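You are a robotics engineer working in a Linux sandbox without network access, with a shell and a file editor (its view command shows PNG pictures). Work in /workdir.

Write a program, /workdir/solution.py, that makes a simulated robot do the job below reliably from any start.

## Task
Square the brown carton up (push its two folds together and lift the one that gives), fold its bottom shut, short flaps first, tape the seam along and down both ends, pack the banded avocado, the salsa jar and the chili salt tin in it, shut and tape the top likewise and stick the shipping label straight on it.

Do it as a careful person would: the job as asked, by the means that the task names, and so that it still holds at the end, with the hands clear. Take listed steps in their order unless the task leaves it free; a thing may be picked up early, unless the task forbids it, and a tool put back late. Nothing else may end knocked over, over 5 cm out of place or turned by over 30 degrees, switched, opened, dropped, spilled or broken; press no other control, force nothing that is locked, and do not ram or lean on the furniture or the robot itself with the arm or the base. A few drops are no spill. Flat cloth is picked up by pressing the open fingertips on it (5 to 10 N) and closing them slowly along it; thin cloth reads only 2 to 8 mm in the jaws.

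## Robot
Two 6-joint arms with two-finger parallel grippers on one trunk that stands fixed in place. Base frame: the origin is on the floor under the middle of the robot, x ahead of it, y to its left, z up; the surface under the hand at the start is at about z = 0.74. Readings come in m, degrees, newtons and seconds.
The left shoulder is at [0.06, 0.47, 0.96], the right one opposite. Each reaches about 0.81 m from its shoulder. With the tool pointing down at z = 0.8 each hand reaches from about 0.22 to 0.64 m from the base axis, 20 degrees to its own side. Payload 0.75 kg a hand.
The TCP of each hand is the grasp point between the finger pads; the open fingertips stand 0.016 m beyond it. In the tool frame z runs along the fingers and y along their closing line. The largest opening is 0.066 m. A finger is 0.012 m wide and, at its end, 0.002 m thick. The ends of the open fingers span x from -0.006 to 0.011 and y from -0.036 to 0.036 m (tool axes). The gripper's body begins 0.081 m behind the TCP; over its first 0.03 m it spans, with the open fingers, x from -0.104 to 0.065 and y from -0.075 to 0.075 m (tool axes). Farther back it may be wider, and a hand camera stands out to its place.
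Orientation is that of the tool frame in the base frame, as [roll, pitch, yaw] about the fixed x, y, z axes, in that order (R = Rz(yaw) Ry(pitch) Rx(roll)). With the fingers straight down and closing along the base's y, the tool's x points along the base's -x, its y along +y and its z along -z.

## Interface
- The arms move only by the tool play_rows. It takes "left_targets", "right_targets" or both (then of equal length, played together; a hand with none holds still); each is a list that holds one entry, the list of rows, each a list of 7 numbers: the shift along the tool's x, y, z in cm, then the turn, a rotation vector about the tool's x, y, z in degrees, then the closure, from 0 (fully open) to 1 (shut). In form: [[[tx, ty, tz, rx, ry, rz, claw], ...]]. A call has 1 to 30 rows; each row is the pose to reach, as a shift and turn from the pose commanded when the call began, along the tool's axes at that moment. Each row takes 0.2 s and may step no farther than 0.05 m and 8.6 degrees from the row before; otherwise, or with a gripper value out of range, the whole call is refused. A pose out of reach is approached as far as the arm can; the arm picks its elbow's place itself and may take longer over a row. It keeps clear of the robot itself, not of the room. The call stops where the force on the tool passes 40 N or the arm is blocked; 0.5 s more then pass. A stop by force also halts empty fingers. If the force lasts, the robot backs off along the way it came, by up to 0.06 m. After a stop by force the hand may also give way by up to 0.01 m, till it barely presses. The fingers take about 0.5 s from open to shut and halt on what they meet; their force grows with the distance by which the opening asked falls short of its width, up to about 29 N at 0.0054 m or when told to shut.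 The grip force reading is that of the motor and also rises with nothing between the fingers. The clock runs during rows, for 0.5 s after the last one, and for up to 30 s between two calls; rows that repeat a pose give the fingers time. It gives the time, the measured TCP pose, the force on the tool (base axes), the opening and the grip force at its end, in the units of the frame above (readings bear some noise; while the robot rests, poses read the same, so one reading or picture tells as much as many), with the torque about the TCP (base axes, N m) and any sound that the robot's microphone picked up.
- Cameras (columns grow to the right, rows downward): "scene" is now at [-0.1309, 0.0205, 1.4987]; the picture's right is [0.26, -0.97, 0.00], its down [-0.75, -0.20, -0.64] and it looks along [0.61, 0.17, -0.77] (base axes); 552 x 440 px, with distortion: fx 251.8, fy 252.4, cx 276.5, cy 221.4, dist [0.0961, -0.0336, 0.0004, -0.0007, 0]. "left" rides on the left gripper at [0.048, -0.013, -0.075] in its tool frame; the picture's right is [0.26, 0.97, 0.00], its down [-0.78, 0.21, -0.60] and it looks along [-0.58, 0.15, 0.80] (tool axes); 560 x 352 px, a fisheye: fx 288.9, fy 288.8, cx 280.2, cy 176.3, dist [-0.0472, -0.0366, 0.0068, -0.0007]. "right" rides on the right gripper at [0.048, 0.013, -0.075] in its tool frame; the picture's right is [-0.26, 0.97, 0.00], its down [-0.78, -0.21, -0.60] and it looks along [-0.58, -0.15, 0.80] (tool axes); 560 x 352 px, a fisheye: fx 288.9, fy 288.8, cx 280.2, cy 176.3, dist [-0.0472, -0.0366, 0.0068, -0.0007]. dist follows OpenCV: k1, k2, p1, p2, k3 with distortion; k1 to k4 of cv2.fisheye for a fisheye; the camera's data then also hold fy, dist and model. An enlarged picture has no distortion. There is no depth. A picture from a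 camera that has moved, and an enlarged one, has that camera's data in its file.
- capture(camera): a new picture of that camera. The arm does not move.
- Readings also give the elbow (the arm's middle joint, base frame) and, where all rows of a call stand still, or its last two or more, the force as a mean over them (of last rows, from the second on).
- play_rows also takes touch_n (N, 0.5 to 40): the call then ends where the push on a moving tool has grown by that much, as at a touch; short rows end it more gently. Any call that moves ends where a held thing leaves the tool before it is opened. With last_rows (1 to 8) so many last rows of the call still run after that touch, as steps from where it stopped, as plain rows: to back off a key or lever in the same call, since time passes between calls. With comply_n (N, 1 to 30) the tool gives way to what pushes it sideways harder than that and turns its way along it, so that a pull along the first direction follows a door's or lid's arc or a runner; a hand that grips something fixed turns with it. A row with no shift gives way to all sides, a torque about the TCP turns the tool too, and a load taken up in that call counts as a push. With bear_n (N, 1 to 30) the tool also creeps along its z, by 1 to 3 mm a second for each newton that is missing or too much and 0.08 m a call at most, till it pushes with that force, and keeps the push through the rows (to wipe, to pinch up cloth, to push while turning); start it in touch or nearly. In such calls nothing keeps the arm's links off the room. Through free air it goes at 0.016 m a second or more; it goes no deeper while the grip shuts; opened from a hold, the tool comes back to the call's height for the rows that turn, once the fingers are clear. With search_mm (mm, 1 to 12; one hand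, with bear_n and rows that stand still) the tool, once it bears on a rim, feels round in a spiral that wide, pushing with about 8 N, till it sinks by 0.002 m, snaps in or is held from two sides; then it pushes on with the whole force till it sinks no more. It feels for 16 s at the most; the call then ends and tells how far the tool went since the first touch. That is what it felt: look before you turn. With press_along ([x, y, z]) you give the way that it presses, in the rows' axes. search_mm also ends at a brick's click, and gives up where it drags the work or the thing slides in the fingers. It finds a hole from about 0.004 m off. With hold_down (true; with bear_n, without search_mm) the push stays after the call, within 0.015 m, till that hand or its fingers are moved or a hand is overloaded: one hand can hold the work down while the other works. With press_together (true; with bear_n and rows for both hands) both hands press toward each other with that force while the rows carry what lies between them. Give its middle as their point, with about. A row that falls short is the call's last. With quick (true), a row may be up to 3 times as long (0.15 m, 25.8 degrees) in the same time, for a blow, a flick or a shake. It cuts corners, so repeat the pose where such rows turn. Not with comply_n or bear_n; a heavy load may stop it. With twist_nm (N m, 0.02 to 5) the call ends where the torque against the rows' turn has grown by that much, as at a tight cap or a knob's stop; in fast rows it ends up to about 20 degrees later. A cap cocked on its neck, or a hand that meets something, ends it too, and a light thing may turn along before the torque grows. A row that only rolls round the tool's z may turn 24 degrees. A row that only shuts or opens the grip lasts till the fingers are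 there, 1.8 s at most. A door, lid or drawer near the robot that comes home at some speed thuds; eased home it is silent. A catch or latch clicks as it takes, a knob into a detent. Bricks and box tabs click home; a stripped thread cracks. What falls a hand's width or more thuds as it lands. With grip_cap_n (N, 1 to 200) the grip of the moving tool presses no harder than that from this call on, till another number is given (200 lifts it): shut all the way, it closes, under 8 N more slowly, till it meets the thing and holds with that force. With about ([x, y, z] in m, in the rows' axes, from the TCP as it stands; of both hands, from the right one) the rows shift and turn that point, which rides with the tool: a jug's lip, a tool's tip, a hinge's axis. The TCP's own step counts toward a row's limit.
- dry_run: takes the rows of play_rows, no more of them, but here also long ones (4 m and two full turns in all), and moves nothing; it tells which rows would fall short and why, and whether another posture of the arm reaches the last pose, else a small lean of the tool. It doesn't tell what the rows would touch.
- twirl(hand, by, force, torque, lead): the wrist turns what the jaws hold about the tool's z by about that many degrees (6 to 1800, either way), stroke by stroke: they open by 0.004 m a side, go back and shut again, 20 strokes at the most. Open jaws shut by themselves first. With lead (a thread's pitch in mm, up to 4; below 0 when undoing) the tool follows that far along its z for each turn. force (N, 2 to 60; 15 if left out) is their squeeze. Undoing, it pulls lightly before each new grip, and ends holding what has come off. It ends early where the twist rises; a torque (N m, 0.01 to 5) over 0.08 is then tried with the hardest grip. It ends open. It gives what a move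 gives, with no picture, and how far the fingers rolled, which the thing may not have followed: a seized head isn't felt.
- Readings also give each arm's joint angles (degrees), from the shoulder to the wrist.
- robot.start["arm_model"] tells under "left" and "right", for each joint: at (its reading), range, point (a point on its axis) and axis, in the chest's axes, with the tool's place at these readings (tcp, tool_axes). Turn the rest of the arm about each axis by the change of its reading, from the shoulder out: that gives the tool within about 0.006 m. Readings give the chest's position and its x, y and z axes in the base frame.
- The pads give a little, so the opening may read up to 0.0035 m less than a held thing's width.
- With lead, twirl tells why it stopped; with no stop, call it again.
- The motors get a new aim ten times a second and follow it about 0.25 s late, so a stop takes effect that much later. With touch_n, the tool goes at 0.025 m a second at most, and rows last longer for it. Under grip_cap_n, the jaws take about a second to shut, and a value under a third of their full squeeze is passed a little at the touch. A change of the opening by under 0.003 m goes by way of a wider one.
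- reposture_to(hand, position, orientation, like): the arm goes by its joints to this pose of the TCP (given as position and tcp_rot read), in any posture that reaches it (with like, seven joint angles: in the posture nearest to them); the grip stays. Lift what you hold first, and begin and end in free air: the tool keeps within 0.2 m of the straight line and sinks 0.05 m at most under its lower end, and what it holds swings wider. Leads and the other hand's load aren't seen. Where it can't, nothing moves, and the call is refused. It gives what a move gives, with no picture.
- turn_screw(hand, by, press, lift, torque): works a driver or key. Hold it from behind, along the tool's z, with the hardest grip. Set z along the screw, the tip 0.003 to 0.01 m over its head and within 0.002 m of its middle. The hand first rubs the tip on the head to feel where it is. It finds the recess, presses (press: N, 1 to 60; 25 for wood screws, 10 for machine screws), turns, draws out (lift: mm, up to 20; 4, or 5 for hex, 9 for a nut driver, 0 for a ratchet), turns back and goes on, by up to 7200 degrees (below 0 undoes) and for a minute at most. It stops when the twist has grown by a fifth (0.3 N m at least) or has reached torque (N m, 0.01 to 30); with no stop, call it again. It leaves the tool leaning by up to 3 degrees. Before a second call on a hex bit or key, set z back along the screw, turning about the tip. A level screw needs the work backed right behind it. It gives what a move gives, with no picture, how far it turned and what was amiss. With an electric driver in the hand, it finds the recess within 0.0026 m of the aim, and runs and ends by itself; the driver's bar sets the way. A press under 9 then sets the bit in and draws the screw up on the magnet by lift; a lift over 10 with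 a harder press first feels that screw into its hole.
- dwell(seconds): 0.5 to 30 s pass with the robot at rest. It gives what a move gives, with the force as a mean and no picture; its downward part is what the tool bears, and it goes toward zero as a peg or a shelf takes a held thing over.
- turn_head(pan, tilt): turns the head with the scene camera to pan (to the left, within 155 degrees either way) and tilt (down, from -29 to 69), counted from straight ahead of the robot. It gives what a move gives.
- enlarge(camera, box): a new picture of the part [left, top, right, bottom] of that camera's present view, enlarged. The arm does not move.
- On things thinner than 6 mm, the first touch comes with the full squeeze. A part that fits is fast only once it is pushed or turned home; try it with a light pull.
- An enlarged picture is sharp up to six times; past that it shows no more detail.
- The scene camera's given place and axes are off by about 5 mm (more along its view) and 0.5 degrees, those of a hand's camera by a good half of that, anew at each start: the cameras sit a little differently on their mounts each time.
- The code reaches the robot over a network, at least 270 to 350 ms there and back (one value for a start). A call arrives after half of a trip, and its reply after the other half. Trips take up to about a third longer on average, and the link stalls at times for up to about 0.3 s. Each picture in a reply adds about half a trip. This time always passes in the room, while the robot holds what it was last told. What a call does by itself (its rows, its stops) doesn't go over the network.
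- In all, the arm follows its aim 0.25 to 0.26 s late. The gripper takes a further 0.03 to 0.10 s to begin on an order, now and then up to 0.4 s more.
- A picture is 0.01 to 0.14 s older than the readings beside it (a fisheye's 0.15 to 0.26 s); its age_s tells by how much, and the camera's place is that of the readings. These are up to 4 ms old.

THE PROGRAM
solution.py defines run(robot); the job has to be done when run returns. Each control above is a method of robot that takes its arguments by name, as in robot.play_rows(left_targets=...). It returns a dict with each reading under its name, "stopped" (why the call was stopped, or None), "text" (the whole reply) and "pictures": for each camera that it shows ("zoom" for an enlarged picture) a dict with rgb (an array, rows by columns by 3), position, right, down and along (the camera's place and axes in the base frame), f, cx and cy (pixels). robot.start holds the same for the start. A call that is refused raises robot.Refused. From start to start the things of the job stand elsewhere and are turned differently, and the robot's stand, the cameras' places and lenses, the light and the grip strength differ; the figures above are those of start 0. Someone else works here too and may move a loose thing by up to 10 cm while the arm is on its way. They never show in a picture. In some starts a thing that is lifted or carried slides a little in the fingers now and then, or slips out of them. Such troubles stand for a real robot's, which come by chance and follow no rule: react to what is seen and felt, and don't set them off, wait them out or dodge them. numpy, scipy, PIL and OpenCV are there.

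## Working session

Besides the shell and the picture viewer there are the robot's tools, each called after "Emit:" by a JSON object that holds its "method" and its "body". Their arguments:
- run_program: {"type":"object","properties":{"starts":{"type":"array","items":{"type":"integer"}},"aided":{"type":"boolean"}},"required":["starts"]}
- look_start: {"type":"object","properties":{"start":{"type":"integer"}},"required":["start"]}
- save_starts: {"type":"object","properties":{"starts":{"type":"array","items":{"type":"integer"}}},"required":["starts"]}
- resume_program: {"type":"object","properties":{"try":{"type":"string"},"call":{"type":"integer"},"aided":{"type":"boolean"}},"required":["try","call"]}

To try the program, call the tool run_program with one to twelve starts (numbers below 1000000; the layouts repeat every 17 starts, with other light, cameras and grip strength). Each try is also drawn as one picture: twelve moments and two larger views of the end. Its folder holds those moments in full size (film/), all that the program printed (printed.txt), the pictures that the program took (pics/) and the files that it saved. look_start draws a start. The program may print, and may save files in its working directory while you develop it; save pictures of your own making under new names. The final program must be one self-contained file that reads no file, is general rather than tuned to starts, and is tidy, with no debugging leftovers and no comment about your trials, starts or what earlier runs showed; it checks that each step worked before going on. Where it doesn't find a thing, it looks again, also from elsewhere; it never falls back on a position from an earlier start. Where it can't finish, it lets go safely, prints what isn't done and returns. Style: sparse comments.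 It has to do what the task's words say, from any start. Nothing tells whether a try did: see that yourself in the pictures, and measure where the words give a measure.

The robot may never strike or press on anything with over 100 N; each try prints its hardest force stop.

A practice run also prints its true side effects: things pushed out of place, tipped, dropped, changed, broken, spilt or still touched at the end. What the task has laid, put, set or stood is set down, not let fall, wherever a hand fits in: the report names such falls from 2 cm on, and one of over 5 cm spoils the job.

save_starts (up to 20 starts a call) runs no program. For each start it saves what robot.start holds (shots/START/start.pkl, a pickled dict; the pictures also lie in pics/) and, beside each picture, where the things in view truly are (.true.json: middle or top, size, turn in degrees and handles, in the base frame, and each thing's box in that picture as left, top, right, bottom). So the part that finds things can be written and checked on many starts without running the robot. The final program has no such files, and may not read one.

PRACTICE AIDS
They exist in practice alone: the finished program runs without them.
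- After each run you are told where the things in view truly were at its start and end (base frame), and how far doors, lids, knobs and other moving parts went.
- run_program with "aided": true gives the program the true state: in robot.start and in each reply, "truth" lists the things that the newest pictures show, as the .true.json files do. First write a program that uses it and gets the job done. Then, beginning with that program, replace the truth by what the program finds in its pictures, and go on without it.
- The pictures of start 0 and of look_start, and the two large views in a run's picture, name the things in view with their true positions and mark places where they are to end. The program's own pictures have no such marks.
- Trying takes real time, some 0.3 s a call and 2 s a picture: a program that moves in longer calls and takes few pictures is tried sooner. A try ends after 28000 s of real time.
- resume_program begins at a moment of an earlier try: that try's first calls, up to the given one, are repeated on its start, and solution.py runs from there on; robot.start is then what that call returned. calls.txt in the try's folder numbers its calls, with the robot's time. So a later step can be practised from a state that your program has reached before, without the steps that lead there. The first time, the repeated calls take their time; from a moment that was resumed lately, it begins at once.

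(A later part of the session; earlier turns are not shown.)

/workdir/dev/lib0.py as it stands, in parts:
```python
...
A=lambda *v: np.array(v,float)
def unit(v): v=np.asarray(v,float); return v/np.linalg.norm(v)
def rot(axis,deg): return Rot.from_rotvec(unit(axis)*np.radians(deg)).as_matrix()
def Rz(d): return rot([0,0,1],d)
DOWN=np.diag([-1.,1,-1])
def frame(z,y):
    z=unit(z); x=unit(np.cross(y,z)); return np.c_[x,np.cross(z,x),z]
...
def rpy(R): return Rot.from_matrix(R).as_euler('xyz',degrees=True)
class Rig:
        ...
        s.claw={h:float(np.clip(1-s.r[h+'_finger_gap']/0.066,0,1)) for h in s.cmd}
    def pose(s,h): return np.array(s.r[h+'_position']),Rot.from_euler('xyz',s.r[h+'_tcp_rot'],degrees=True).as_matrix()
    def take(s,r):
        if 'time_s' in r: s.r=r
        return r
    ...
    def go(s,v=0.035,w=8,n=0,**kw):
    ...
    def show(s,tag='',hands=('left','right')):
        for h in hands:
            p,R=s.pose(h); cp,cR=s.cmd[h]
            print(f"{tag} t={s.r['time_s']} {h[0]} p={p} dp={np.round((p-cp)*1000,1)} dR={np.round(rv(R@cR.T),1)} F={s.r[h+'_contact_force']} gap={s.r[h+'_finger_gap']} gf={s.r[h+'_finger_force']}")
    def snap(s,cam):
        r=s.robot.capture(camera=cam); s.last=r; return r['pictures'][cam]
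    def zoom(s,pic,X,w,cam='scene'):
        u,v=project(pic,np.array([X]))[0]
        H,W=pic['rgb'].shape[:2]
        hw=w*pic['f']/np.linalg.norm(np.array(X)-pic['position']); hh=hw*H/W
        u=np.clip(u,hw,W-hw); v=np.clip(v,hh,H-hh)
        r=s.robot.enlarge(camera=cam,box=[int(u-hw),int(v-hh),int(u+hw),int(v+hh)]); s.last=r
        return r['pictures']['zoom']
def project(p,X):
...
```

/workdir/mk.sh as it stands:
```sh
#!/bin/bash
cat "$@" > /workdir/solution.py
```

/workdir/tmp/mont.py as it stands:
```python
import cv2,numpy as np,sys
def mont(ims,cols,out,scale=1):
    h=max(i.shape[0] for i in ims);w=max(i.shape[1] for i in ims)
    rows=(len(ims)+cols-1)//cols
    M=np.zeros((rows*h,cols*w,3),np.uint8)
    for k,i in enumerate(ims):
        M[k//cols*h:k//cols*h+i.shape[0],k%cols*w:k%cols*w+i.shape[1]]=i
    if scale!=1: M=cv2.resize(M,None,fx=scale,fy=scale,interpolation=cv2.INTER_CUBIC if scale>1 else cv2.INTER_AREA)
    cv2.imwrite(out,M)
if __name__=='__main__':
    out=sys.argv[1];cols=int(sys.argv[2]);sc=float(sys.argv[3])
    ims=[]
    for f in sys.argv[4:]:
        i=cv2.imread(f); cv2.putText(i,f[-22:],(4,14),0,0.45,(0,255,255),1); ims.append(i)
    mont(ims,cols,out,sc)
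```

View /workdir/tmp/a.png

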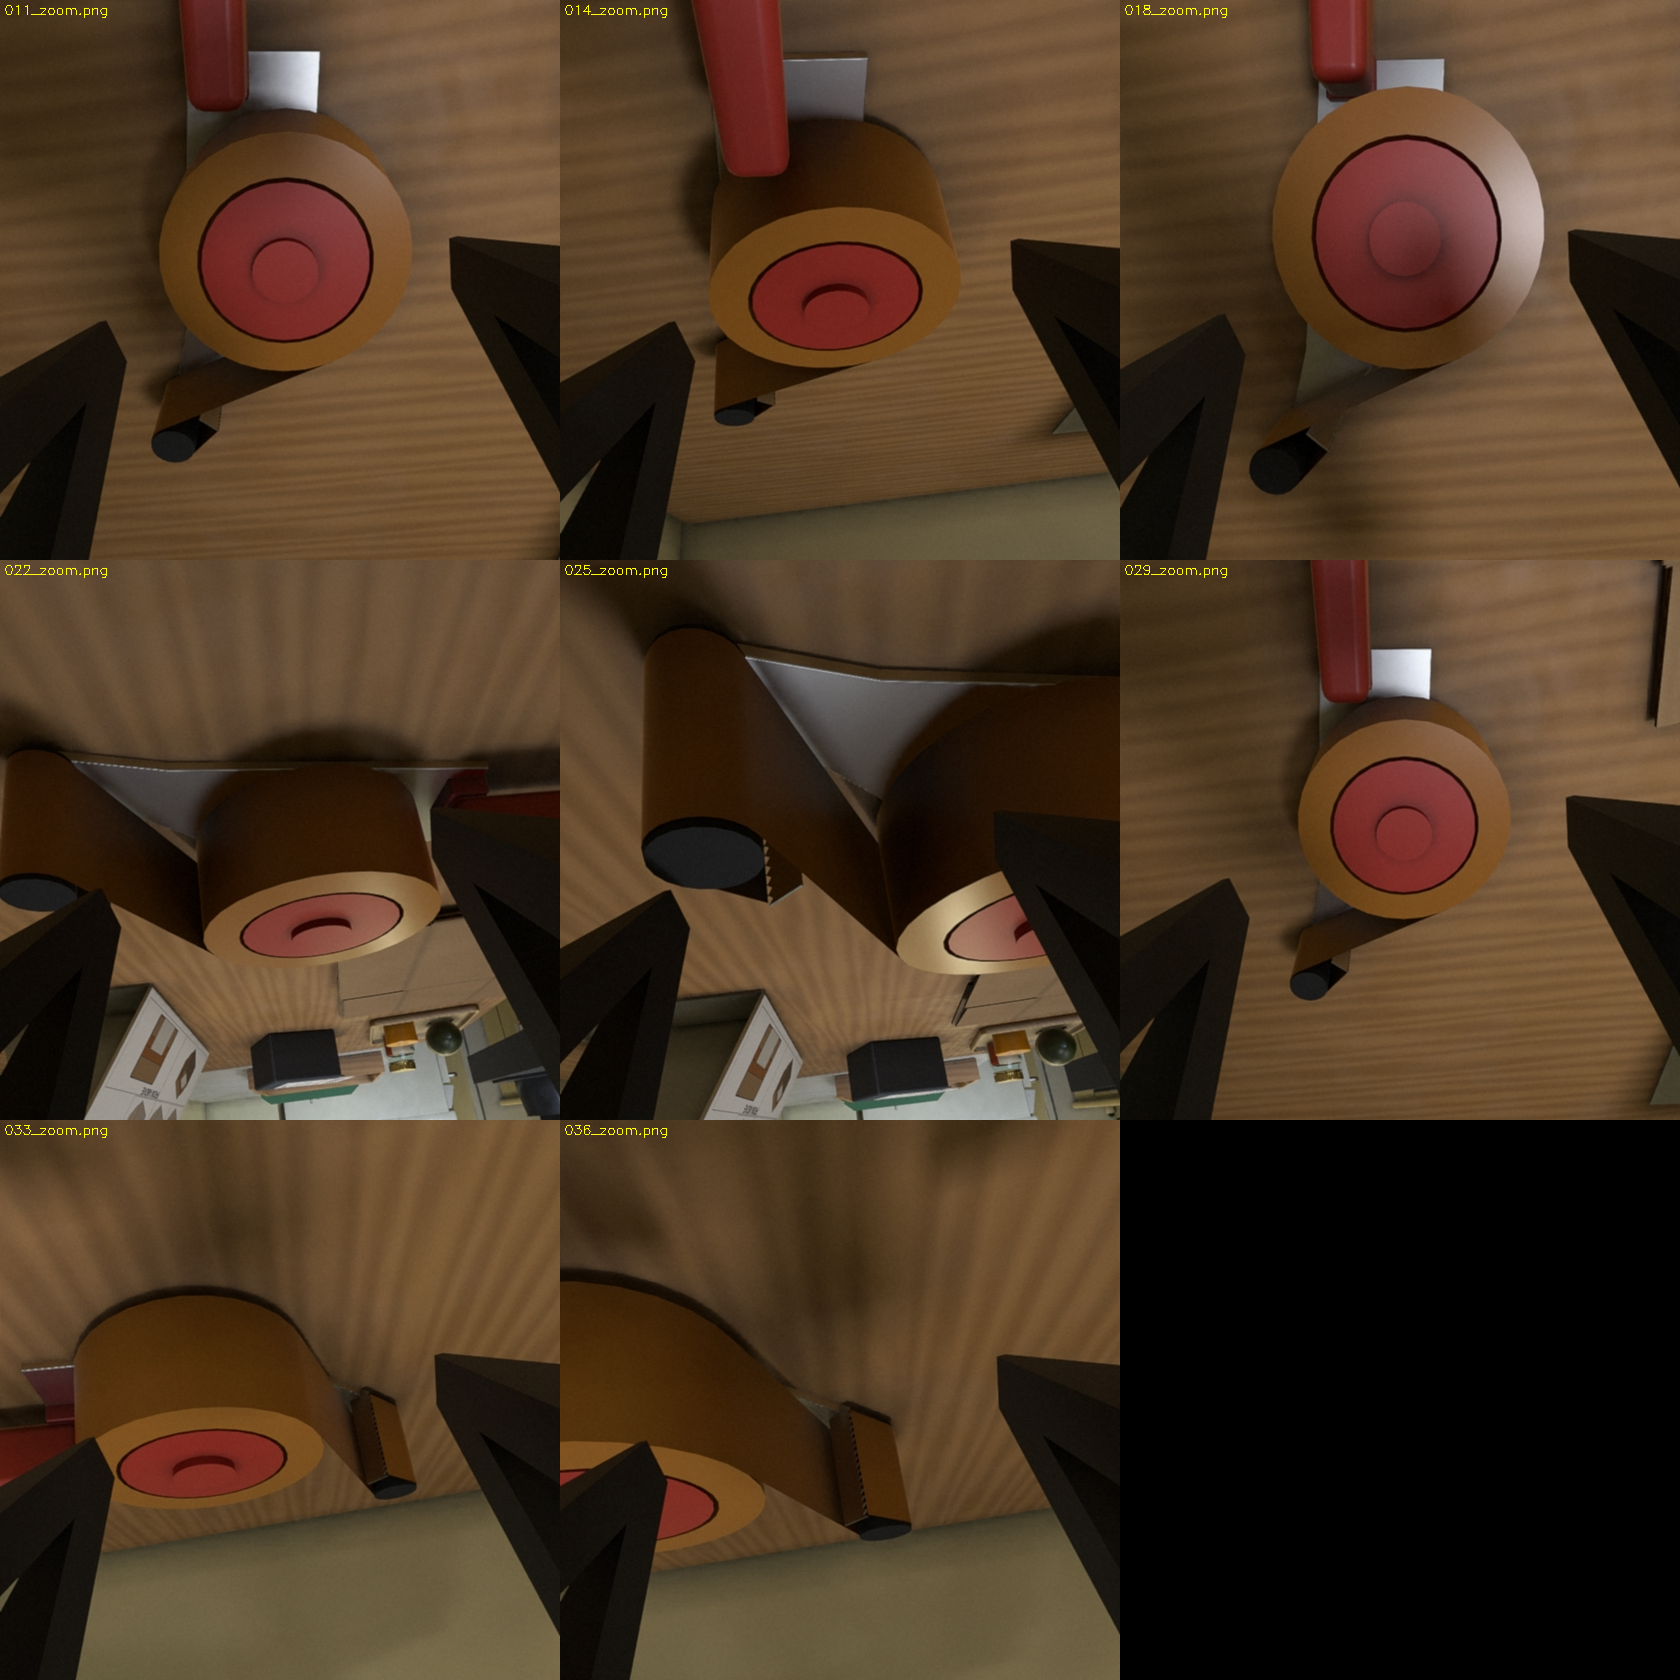

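View /workdir/tmp/b.png

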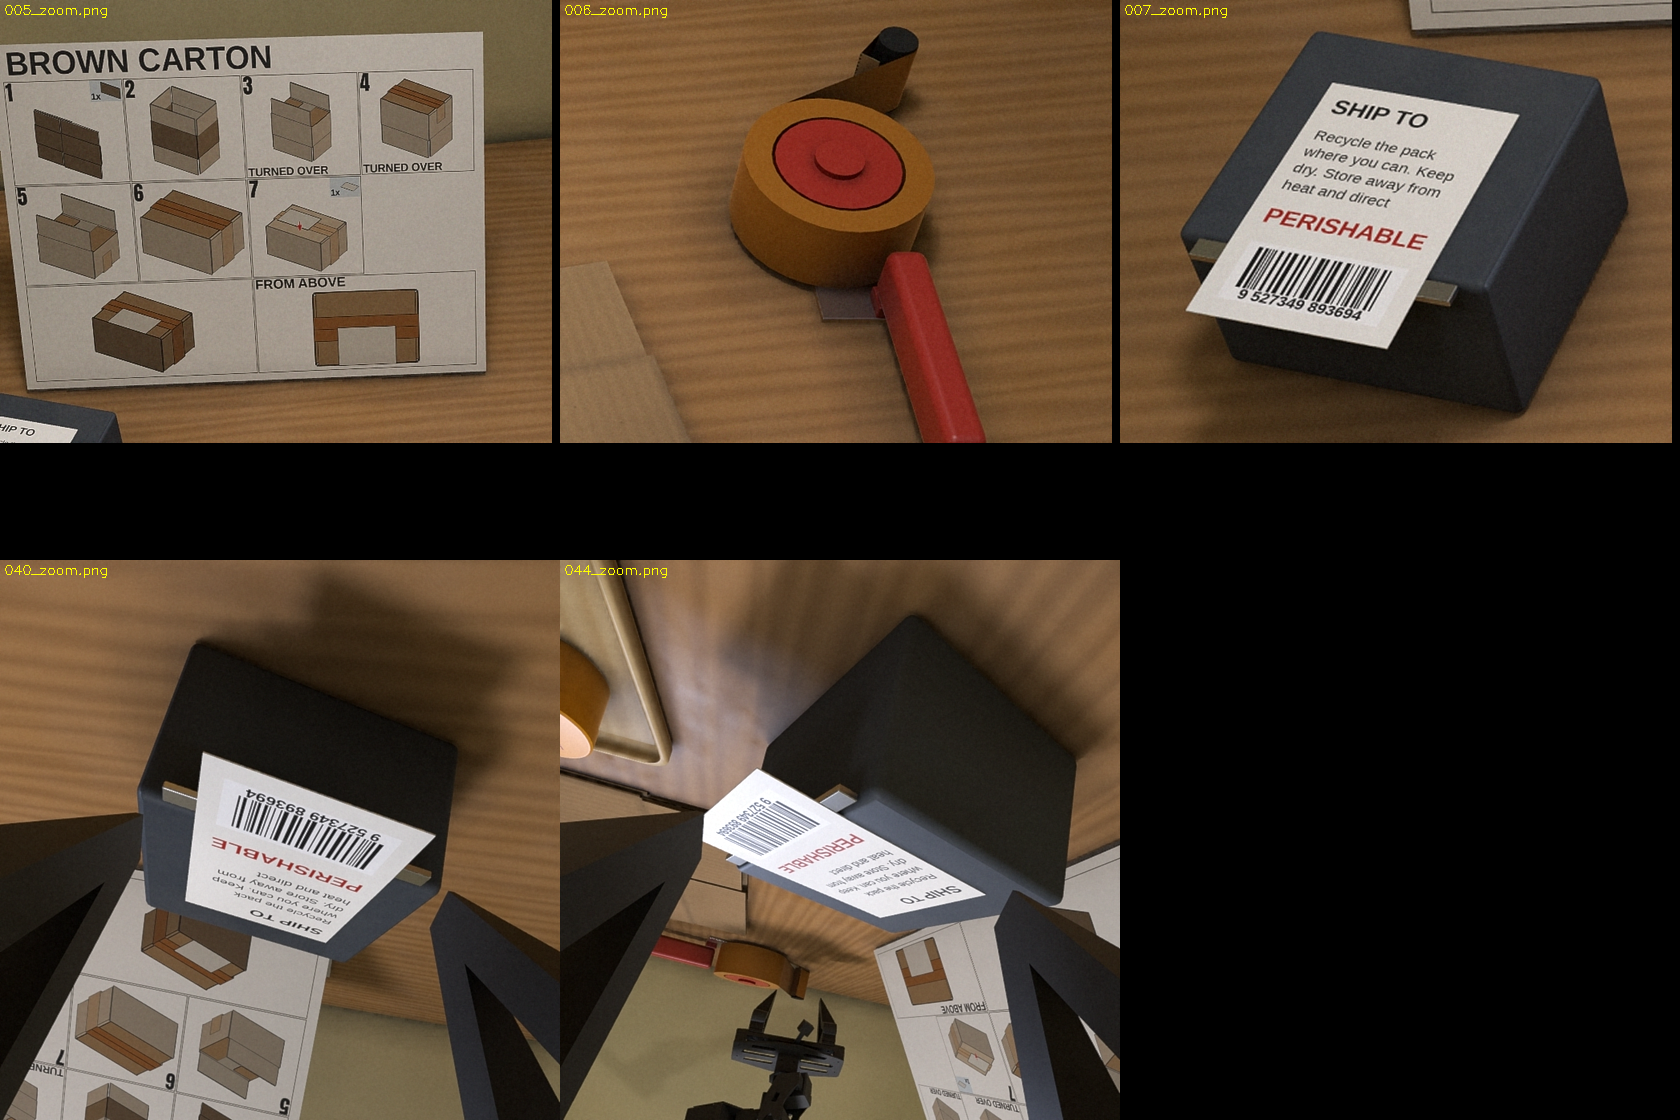

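```bash
cd /workdir; cat > tmp/u.py <<'E'
import sys,json,cv2,numpy as np,glob
sys.path.insert(0,'/workdir/dev'); sys.path.insert(0,'/workdir/tmp')
from lib0 import *
from mont import mont
def load(f):
    f=f.replace('.png','').replace('.json','')
    p=json.load(open(f+'.json')); p={k:(np.array(v) if isinstance(v,list) else v) for k,v in p.items()}
    p['rgb']=cv2.imread(f+'.png')[...,::-1].copy(); return p
def rect(p,o,ex,ey,xr,yr,res=0.0005,grid=0.01):
    xs=np.arange(xr[0],xr[1],res); ys=np.arange(yr[1],yr[0],-res)
    X,Y=np.meshgrid(xs,ys)
    P=np.array(o)+X.reshape(-1,1)*ex+Y.reshape(-1,1)*ey
    uv=project(p,P).astype(np.float32).reshape(*X.shape,2)
    im=cv2.remap(p['rgb'][...,::-1].copy(),uv[...,0],uv[...,1],cv2.INTER_CUBIC)
    if grid:
        ov=im.copy()
        for x in np.arange(np.ceil(xr[0]/grid),xr[1]/grid):
            u=int(round((x*grid-xr[0])/res)); cv2.line(ov,(u,0),(u,im.shape[0]),(255,255,0) if x%5==0 else (200,200,200),1)
            if x%2==0: cv2.putText(im,'%d'%round(x*grid*1000),(u-10,12),0,0.35,(0,255,255))
        for y in np.arange(np.ceil(yr[0]/grid),yr[1]/grid):
            v=int(round((yr[1]-y*grid)/res)); cv2.line(ov,(0,v),(im.shape[1],v),(255,255,0) if y%5==0 else (200,200,200),1)
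            if y%2==0: cv2.putText(im,'%d'%round(y*grid*1000),(2,v+4),0,0.35,(0,255,255))
        im=cv2.addWeighted(im,0.8,ov,0.2,0)
    return im
def gam(im,g=0.6): return (255*(im/255.)**g).astype(np.uint8)
E
python3 - <<'E'
import sys; sys.path.insert(0,'tmp')
from u import *
R=Rz(-10); d='runs/004_start0/pics/'
ims=[]
for f,z in (('006_zoom',0.794),('006_zoom',0.743),('018_zoom',0.794),('011_zoom',0.794)):
    ims.append(gam(rect(load(d+f),[0.467,-0.441,z],R[:,0],R[:,1],(-0.17,0.18),(-0.08,0.08),0.00042)))
mont(ims,2,'tmp/a.png')
E
```

```text
(no output)
```

View /workdir/tmp/a.png

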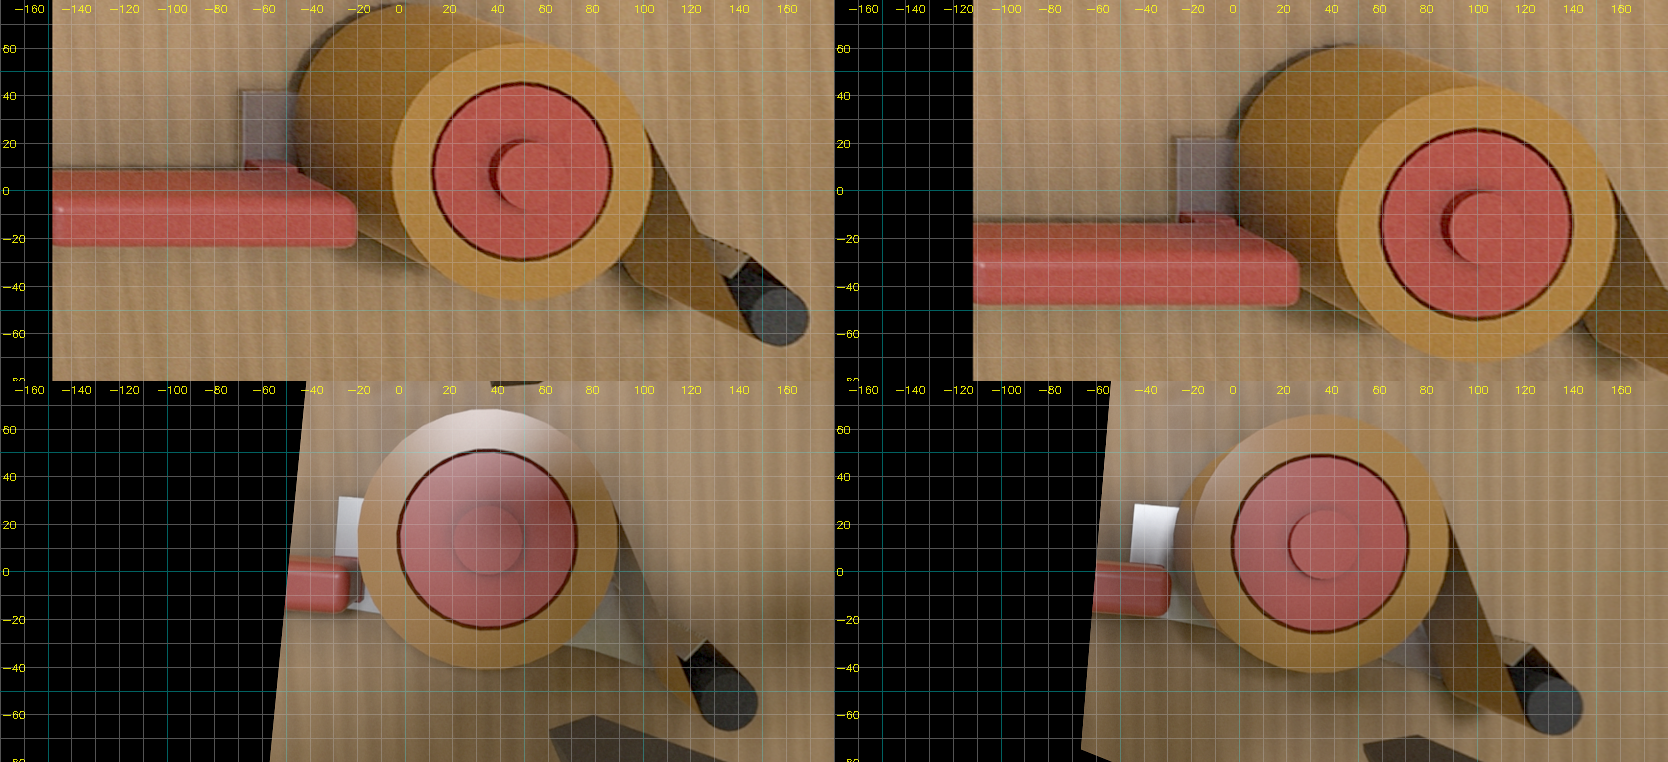

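```bash
cd /workdir
cat > dev/p1.py <<'E'
def run(robot):
    g=Rig(robot)
    g.go(left=([0.3,0.40,1.1],DOWN),right=([0.33,-0.62,1.05],DOWN))
    g.take(robot.turn_head(pan=-10,tilt=50))
    p=g.snap('scene')
    g.zoom(p,[0.363,-0.135,0.745],0.22)
    X=A(0.33,-0.1,1.0)
    v=unit(X-p['position']); u=unit(np.cross(v,[0,0,1])); w=np.cross(u,v)
    for R,c in ((frame(-u,v),0),(frame(-u,v),1),(frame(-u,-w),1),(frame(-u,-w),0.4)):
        if c==0:
            g.take(robot.reposture_to(hand='right',position=list(X),orientation=list(rpy(R)))); g.cmd['right']=(X,R)
        g.go(right=(X,R,c)); g.show(hands=['right']); print(g.r['right_joint angles'])
        g.zoom(p,X-R[:,2]*0.1,0.16)
E
./mk.sh dev/lib0.py dev/p1.py
```

```text
(no output)
```

Emit:
{"method": "run_program", "body": {"starts": [0]}}

```text
start 0: the program ran to its end; ended at 20 s after 13 calls; force stops 0; side effects: none; picture: runs/005_start0/film.png
truly, at the start (base frame, m): brown carton middle [0.363, -0.065, 0.742], turned -89.0 degrees; banded avocado middle [0.316, 0.183, 0.772], turned -86.0 degrees; brown carton inside top [0.318, -0.066, 0.813], turned -89.0 degrees; salsa jar middle [0.383, 0.24, 0.778], turned -86.0 degrees; chili salt tin middle [0.388, 0.15, 0.761], turned -86.0 degrees; shipping label middle [0.534, 0.18, 0.815], turned -113.0 degrees; brown carton left wall middle [0.362, -0.035, 0.748], turned to 2.0 degrees (shut 90.0, open 0.0); brown carton left bottom flap middle [0.279, -0.037, 0.748], turned to 0.0 degrees (shut 90.0, open 0.0); brown carton front bottom flap middle [0.276, -0.067, 0.742], turned to 0.0 degrees (shut 90.0, open 0.0); brown carton left top flap middle [0.444, -0.033, 0.748], turned to 0.0 degrees (shut 90.0, open 0.0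); brown carton front top flap middle [0.449, -0.063, 0.742], turned to 0.0 degrees (shut 90.0, open 0.0); brown carton back wall middle [0.366, -0.205, 0.751], turned to 178.0 degrees (shut 90.0, open 0.0); brown carton back bottom flap middle [0.279, -0.207, 0.751], turned to 0.0 degrees (shut 90.0, open 0.0); brown carton back top flap middle [0.452, -0.203, 0.751], turned to 0.0 degrees (shut 90.0, open 0.0); goods tray middle [0.352, 0.193, 0.746], turned -86.0 degrees; label feeder middle [0.558, 0.17, 0.777], turned -113.0 degrees
truly, at the end (base frame, m): brown carton middle [0.363, -0.065, 0.742], turned -89.0 degrees; banded avocado middle [0.316, 0.183, 0.772], turned -86.0 degrees; brown carton inside top [0.318, -0.066, 0.813], turned -89.0 degrees; salsa jar middle [0.383, 0.24, 0.778], turned -86.0 degrees; chili salt tin middle [0.388, 0.15, 0.761], turned -86.0 degrees; shipping label middle [0.534, 0.18, 0.815], turned -113.0 degrees; brown carton left bottom flap middle [0.279, -0.037, 0.748], turned to 0.0 degrees (shut 90.0, open 0.0); brown carton left wall middle [0.362, -0.035, 0.748], turned to 2.0 degrees (shut 90.0, open 0.0); brown carton front bottom flap middle [0.276, -0.067, 0.742], turned to 0.0 degrees (shut 90.0, open 0.0); brown carton back bottom flap middle [0.279, -0.207, 0.751], turned to 0.0 degrees (shut 90.0, open 0.0); brown carton back wall middle [0.366, -0.205, 0.751], turned to 178.0 degrees (shut 90.0, open 0.0); brown carton left top flap middle [0.444, -0.033, 0.748], turned to 0.0 degrees (shut 90.0, open 0.0); brown carton front top flap middle [0.449, -0.063, 0.742], turned to 0.0 degrees (shut 90.0, open 0.0); brown carton back top flap middle [0.452, -0.203, 0.751], turned to 0.0 degrees (shut 90.0, open 0.0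); goods tray middle [0.352, 0.193, 0.746], turned -86.0 degrees; label feeder middle [0.558, 0.17, 0.777], turned -113.0 degrees
truly, parts that move: brown carton left wall turns from 90 (shut) to 0 (open) degrees: 2 at the start, 2 to 2 on the way, 2 at the end; brown carton left bottom flap turns from 90 (shut) to 0 (open) degrees: 0 at the start, 0 to 0 on the way, 0 at the end; brown carton front bottom flap turns from 90 (shut) to 0 (open) degrees: 0 at the start, 0 to 0 on the way, 0 at the end; brown carton left top flap turns from 90 (shut) to 0 (open) degrees: 0 at the start, 0 to 0 on the way, 0 at the end; brown carton front top flap turns from 90 (shut) to 0 (open) degrees: 0 at the start, 0 to 0 on the way, 0 at the end; brown carton back wall turns from 90 (shut) to 0 (open) degrees: 178 at the start, 178 to 178 on the way, 178 at the end; brown carton back bottom flap turns from 90 (shut) to 0 (open) degrees: 0 at the start, 0 to 0 on the way, 0 at the end; brown carton back top flap turns from 90 (shut) to 0 (open) degrees: 0 at the start, 0 to 0 on the way, 0 at the end
 t=11.6 r p=[ 0.3297 -0.1004  0.9988] dp=[-0.3 -0.4 -1.2] dR=[-0.4 -0.4  0.2] F=[1.4, -1.3, 2.7] gap=0.066 gf=0.1
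[36.6, 10.9, 0.0, 133.3, 130.9, 64.4, 72.6]
 t=13.6 r p=[ 0.3295 -0.1004  0.9971] dp=[-0.5 -0.4 -2.9] dR=[-0.5 -0.   0.2] F=[1.2, 0.0, 2.8] gap=0.0 gf=22.5
[36.6, 11.1, 0.0, 133.4, 131.0, 64.4, 72.8]
 t=17.6 r p=[ 0.3291 -0.1     0.995 ] dp=[-0.9  0.  -5. ] dR=[-0.7  0.   0.2] F=[-2.0, -1.2, 2.4] gap=0.0 gf=22.8
[36.7, 11.3, 0.0, 133.5, 131.1, 64.3, 162.5]
 t=19.5 r p=[ 0.3286 -0.0999  0.9952] dp=[-1.4  0.1 -4.8] dR=[-0.6  0.3  0.3] F=[-0.7, 0.6, 2.5] gap=0.04 gf=0.1
[36.7, 11.3, 0.0, 133.5, 131.0, 64.4, 162.9]
```

```bash
cd /workdir/runs/005_start0/pics; python3 /workdir/tmp/mont.py /workdir/tmp/a.png 3 1 *zoom.png
```

```text
(no output)
```

View /workdir/tmp/a.png

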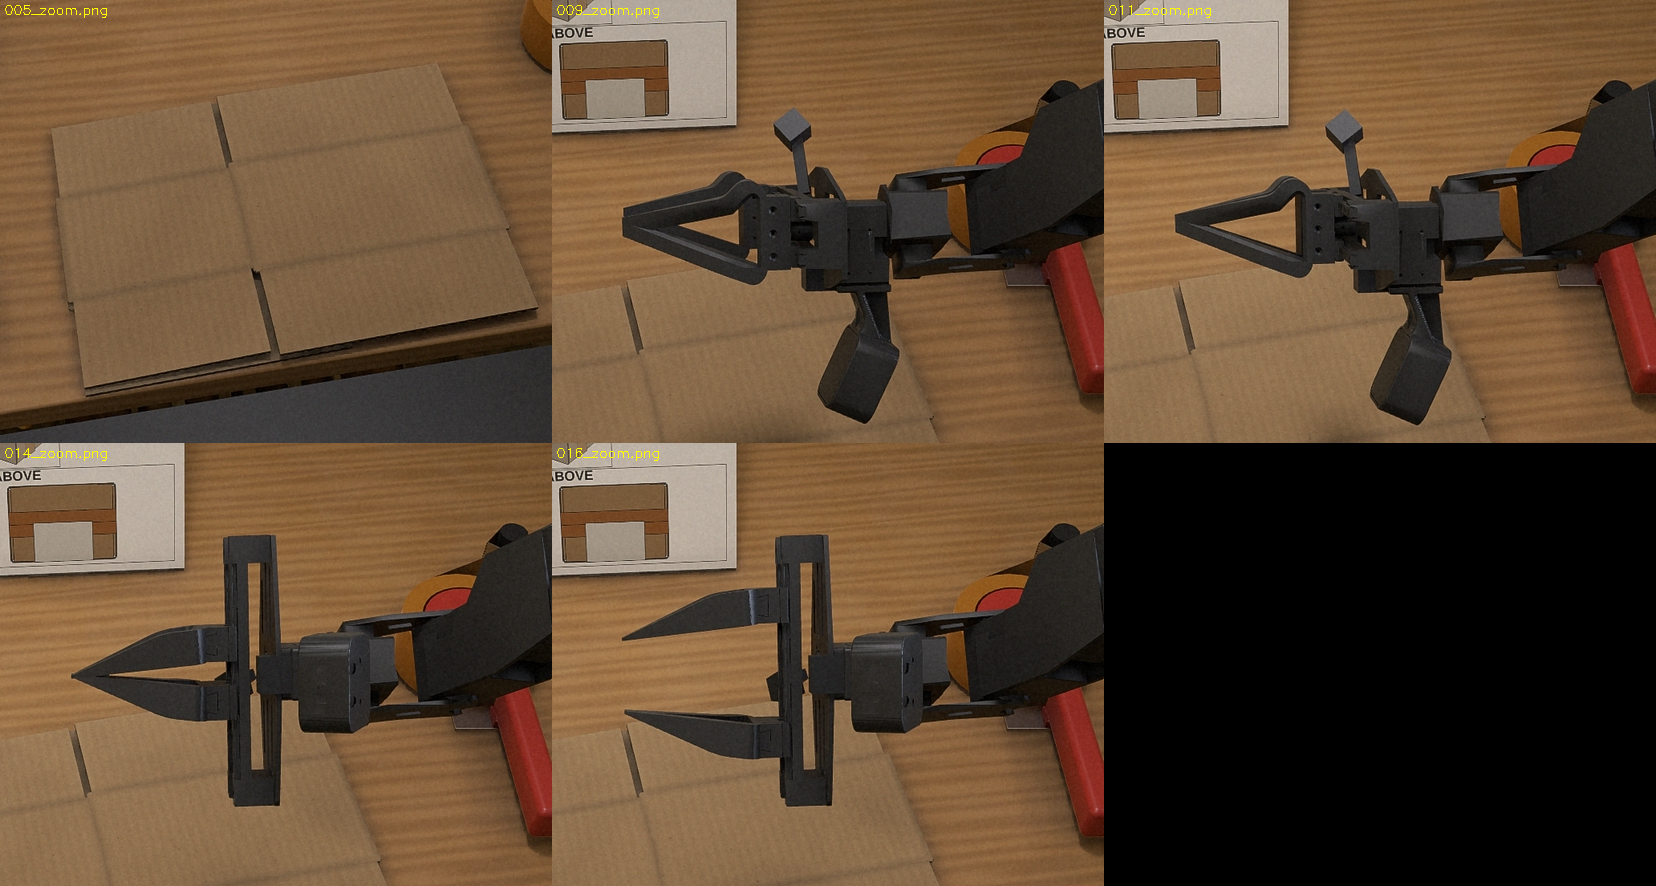

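```bash
cd /workdir; python3 - <<'E'
import sys; sys.path.insert(0,'tmp')
from u import *
ims=[]
for s in range(17):
    p=load(f'shots/{s}/pics/000_scene')
    im=rect(p,[0,0,0.745],A(0,-1,0),A(1,0,0),(-0.5,0.7),(0.1,0.85),0.003,0.1)
    cv2.putText(im,str(s),(30,40),0,0.8,(255,255,255),2); ims.append(im)
mont(ims,4,'tmp/a.png')
ims=[]
for f in ('011','016'):
    p=load(f'runs/005_start0/pics/{f}_zoom')
    X=A(0.329,-0.1,0.996); v=unit(X-p['position']); u=unit(np.cross(v,[0,0,1])); w=np.cross(u,v)
    ims.append(gam(rect(p,X,u,w,(-0.04,0.24),(-0.12,0.09),0.0004),0.5))
mont(ims,2,'tmp/b.png')
E
```

```text
(no output)
```

View /workdir/tmp/a.png

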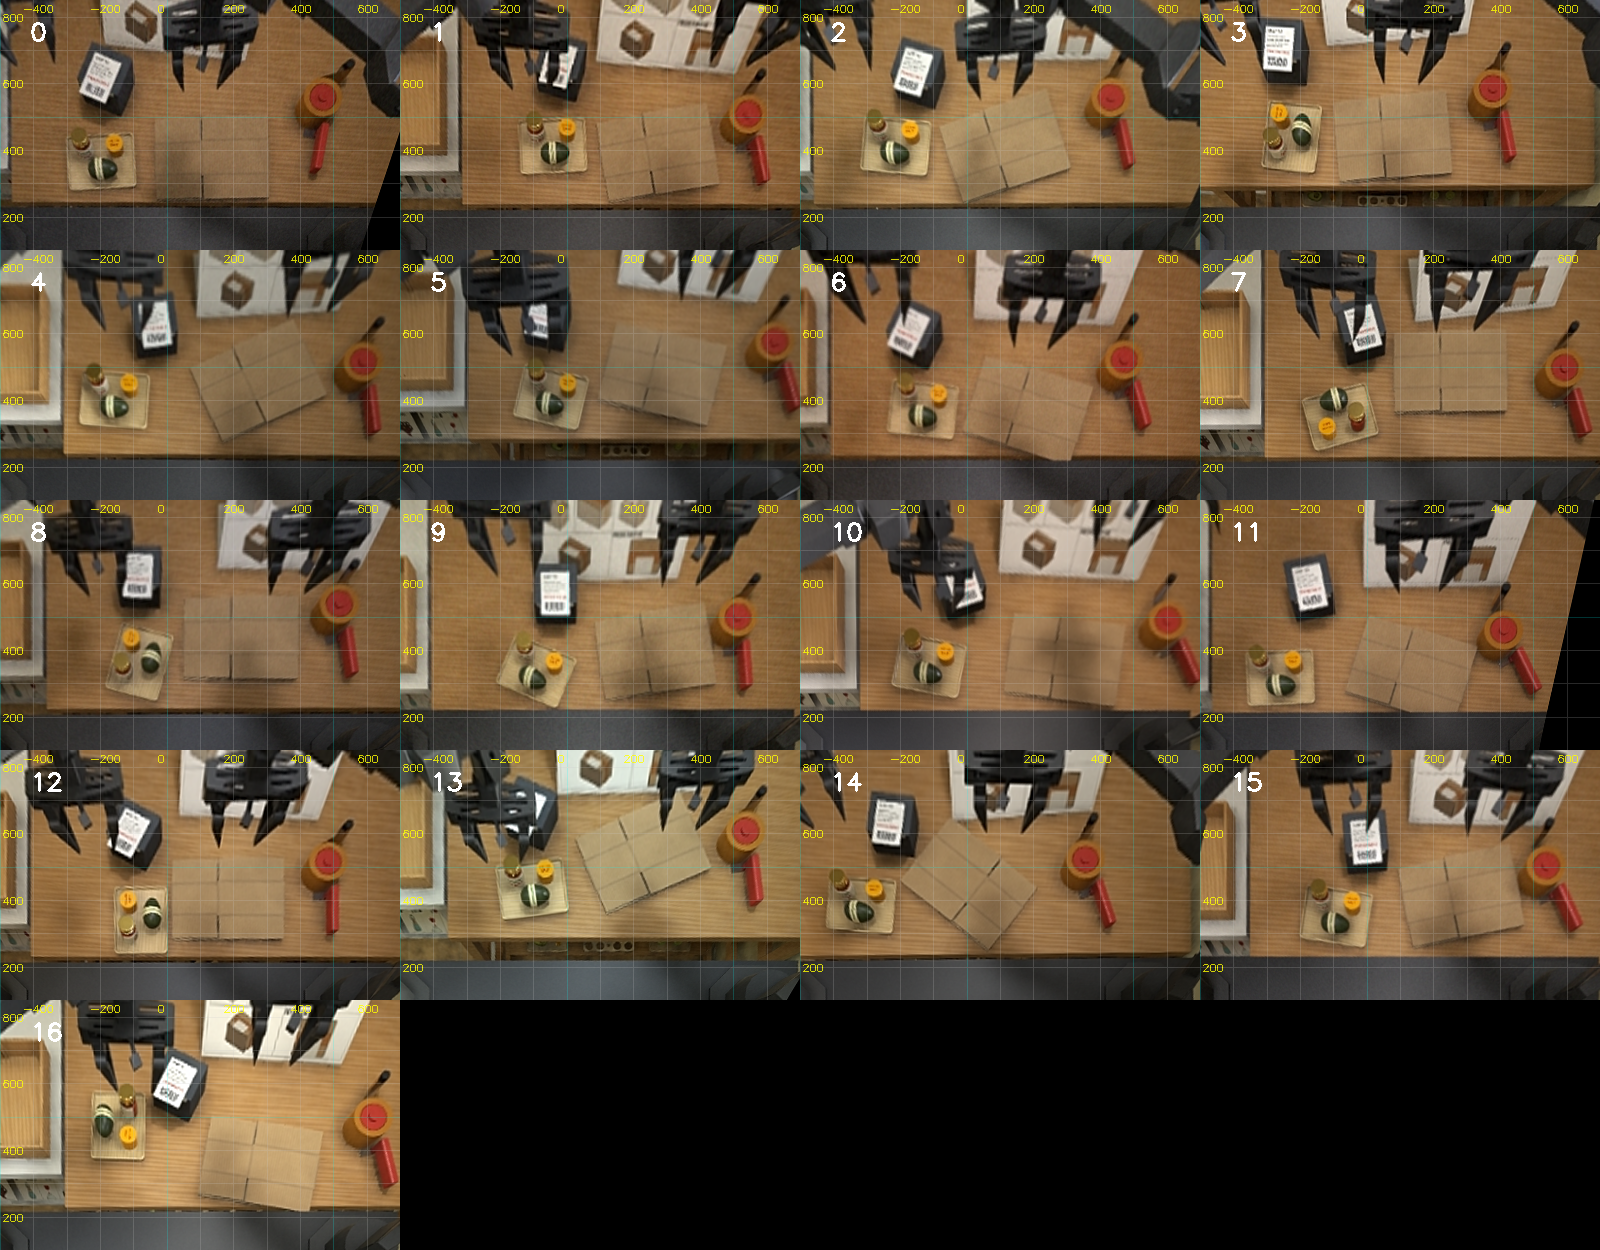

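View /workdir/tmp/b.png

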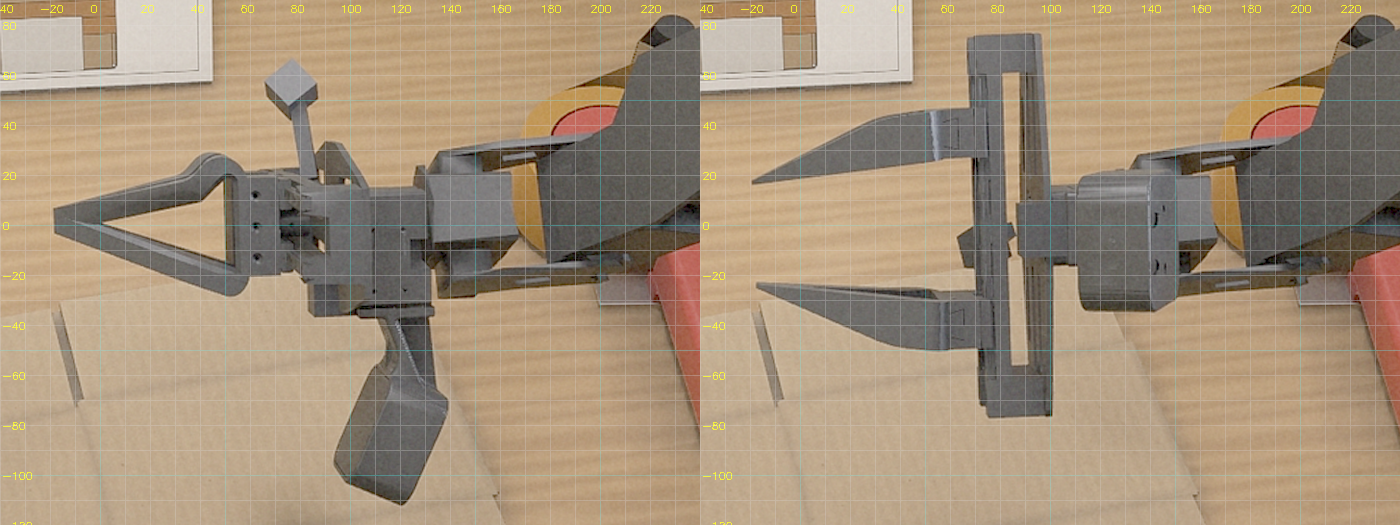

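```bash
cd /workdir
cat >> dev/lib0.py <<'E'
def angles(r):
    s=''
    for t in r.get('truth',[]):
        n=t['name']
        if 'now' in t: s+=' %s=%.0f'%(''.join(w[0] for w in n.split()[2:]).replace('b','B',1 if n.split()[2]=='back' else 0),t['now'])
        elif n=='brown carton': s=' C%s y%.0f t%.0f'%(t['centre'],t['yaw'],t['tilt'])+s
    return s
def tool(az,tilt,roll=0):
    "fingers lean by tilt from straight down toward azimuth az; roll 0: closing line level, fisheye behind/below"
    return Rz(az)@rot([0,1,0],-tilt)@DOWN@Rz(roll)
def tip(p,R,c=None): return (np.array(p,float)-R[:,2]*0.016,R,c)
E
cat > dev/p2.py <<'E'
def run(robot):
    g=Rig(robot)
    g.take(robot.turn_head(pan=-10,tilt=50))
    RL,RR=tool(-90,30),tool(90,30)
    x=0.364
    g.go(left=tip([x,0.05,0.82],RL,0.1),right=tip([x,-0.33,0.82],RR,0.1))
    p=g.snap('scene'); print(angles(g.last))
    g.go(left=tip([x,0.05,0.755],RL),right=tip([x,-0.33,0.755],RR),v=0.02); g.show()
    g.go(left=tip([x,0.05,0.73],RL),right=tip([x,-0.33,0.73],RR),v=0.004); g.show()
    g.zoom(p,[x,-0.14,0.78],0.27)
    for y in(-0.31,-0.30,-0.29,-0.28):
        g.go(left=tip([x,0.035,0.735],RL),right=tip([x,y,0.738],RR),v=0.004); g.show(); print(angles(g.r))
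    g.zoom(p,[x,-0.14,0.78],0.27)
    for a in range(10,111,10):
        r=0.125
        g.go(right=tip([x,-0.165-r*np.cos(np.radians(a)),0.738+r*np.sin(np.radians(a))],RR),v=0.008); g.show(); print(a,angles(g.r))
        if a%30==0: g.zoom(p,[x,-0.14,0.78],0.27)
    g.zoom(p,[x,-0.14,0.78],0.27)
    g.go(right=tip([x,-0.33,0.88],RR),v=0.01); print(angles(g.r))
    g.go(left=tip([x,0.07,0.9],RL)); print(angles(g.r))
    g.take(robot.dwell(seconds=10)); print(angles(g.r))
    g.zoom(p,[x,-0.14,0.78],0.27)
E
./mk.sh dev/lib0.py dev/p2.py
```

```text
(no output)
```

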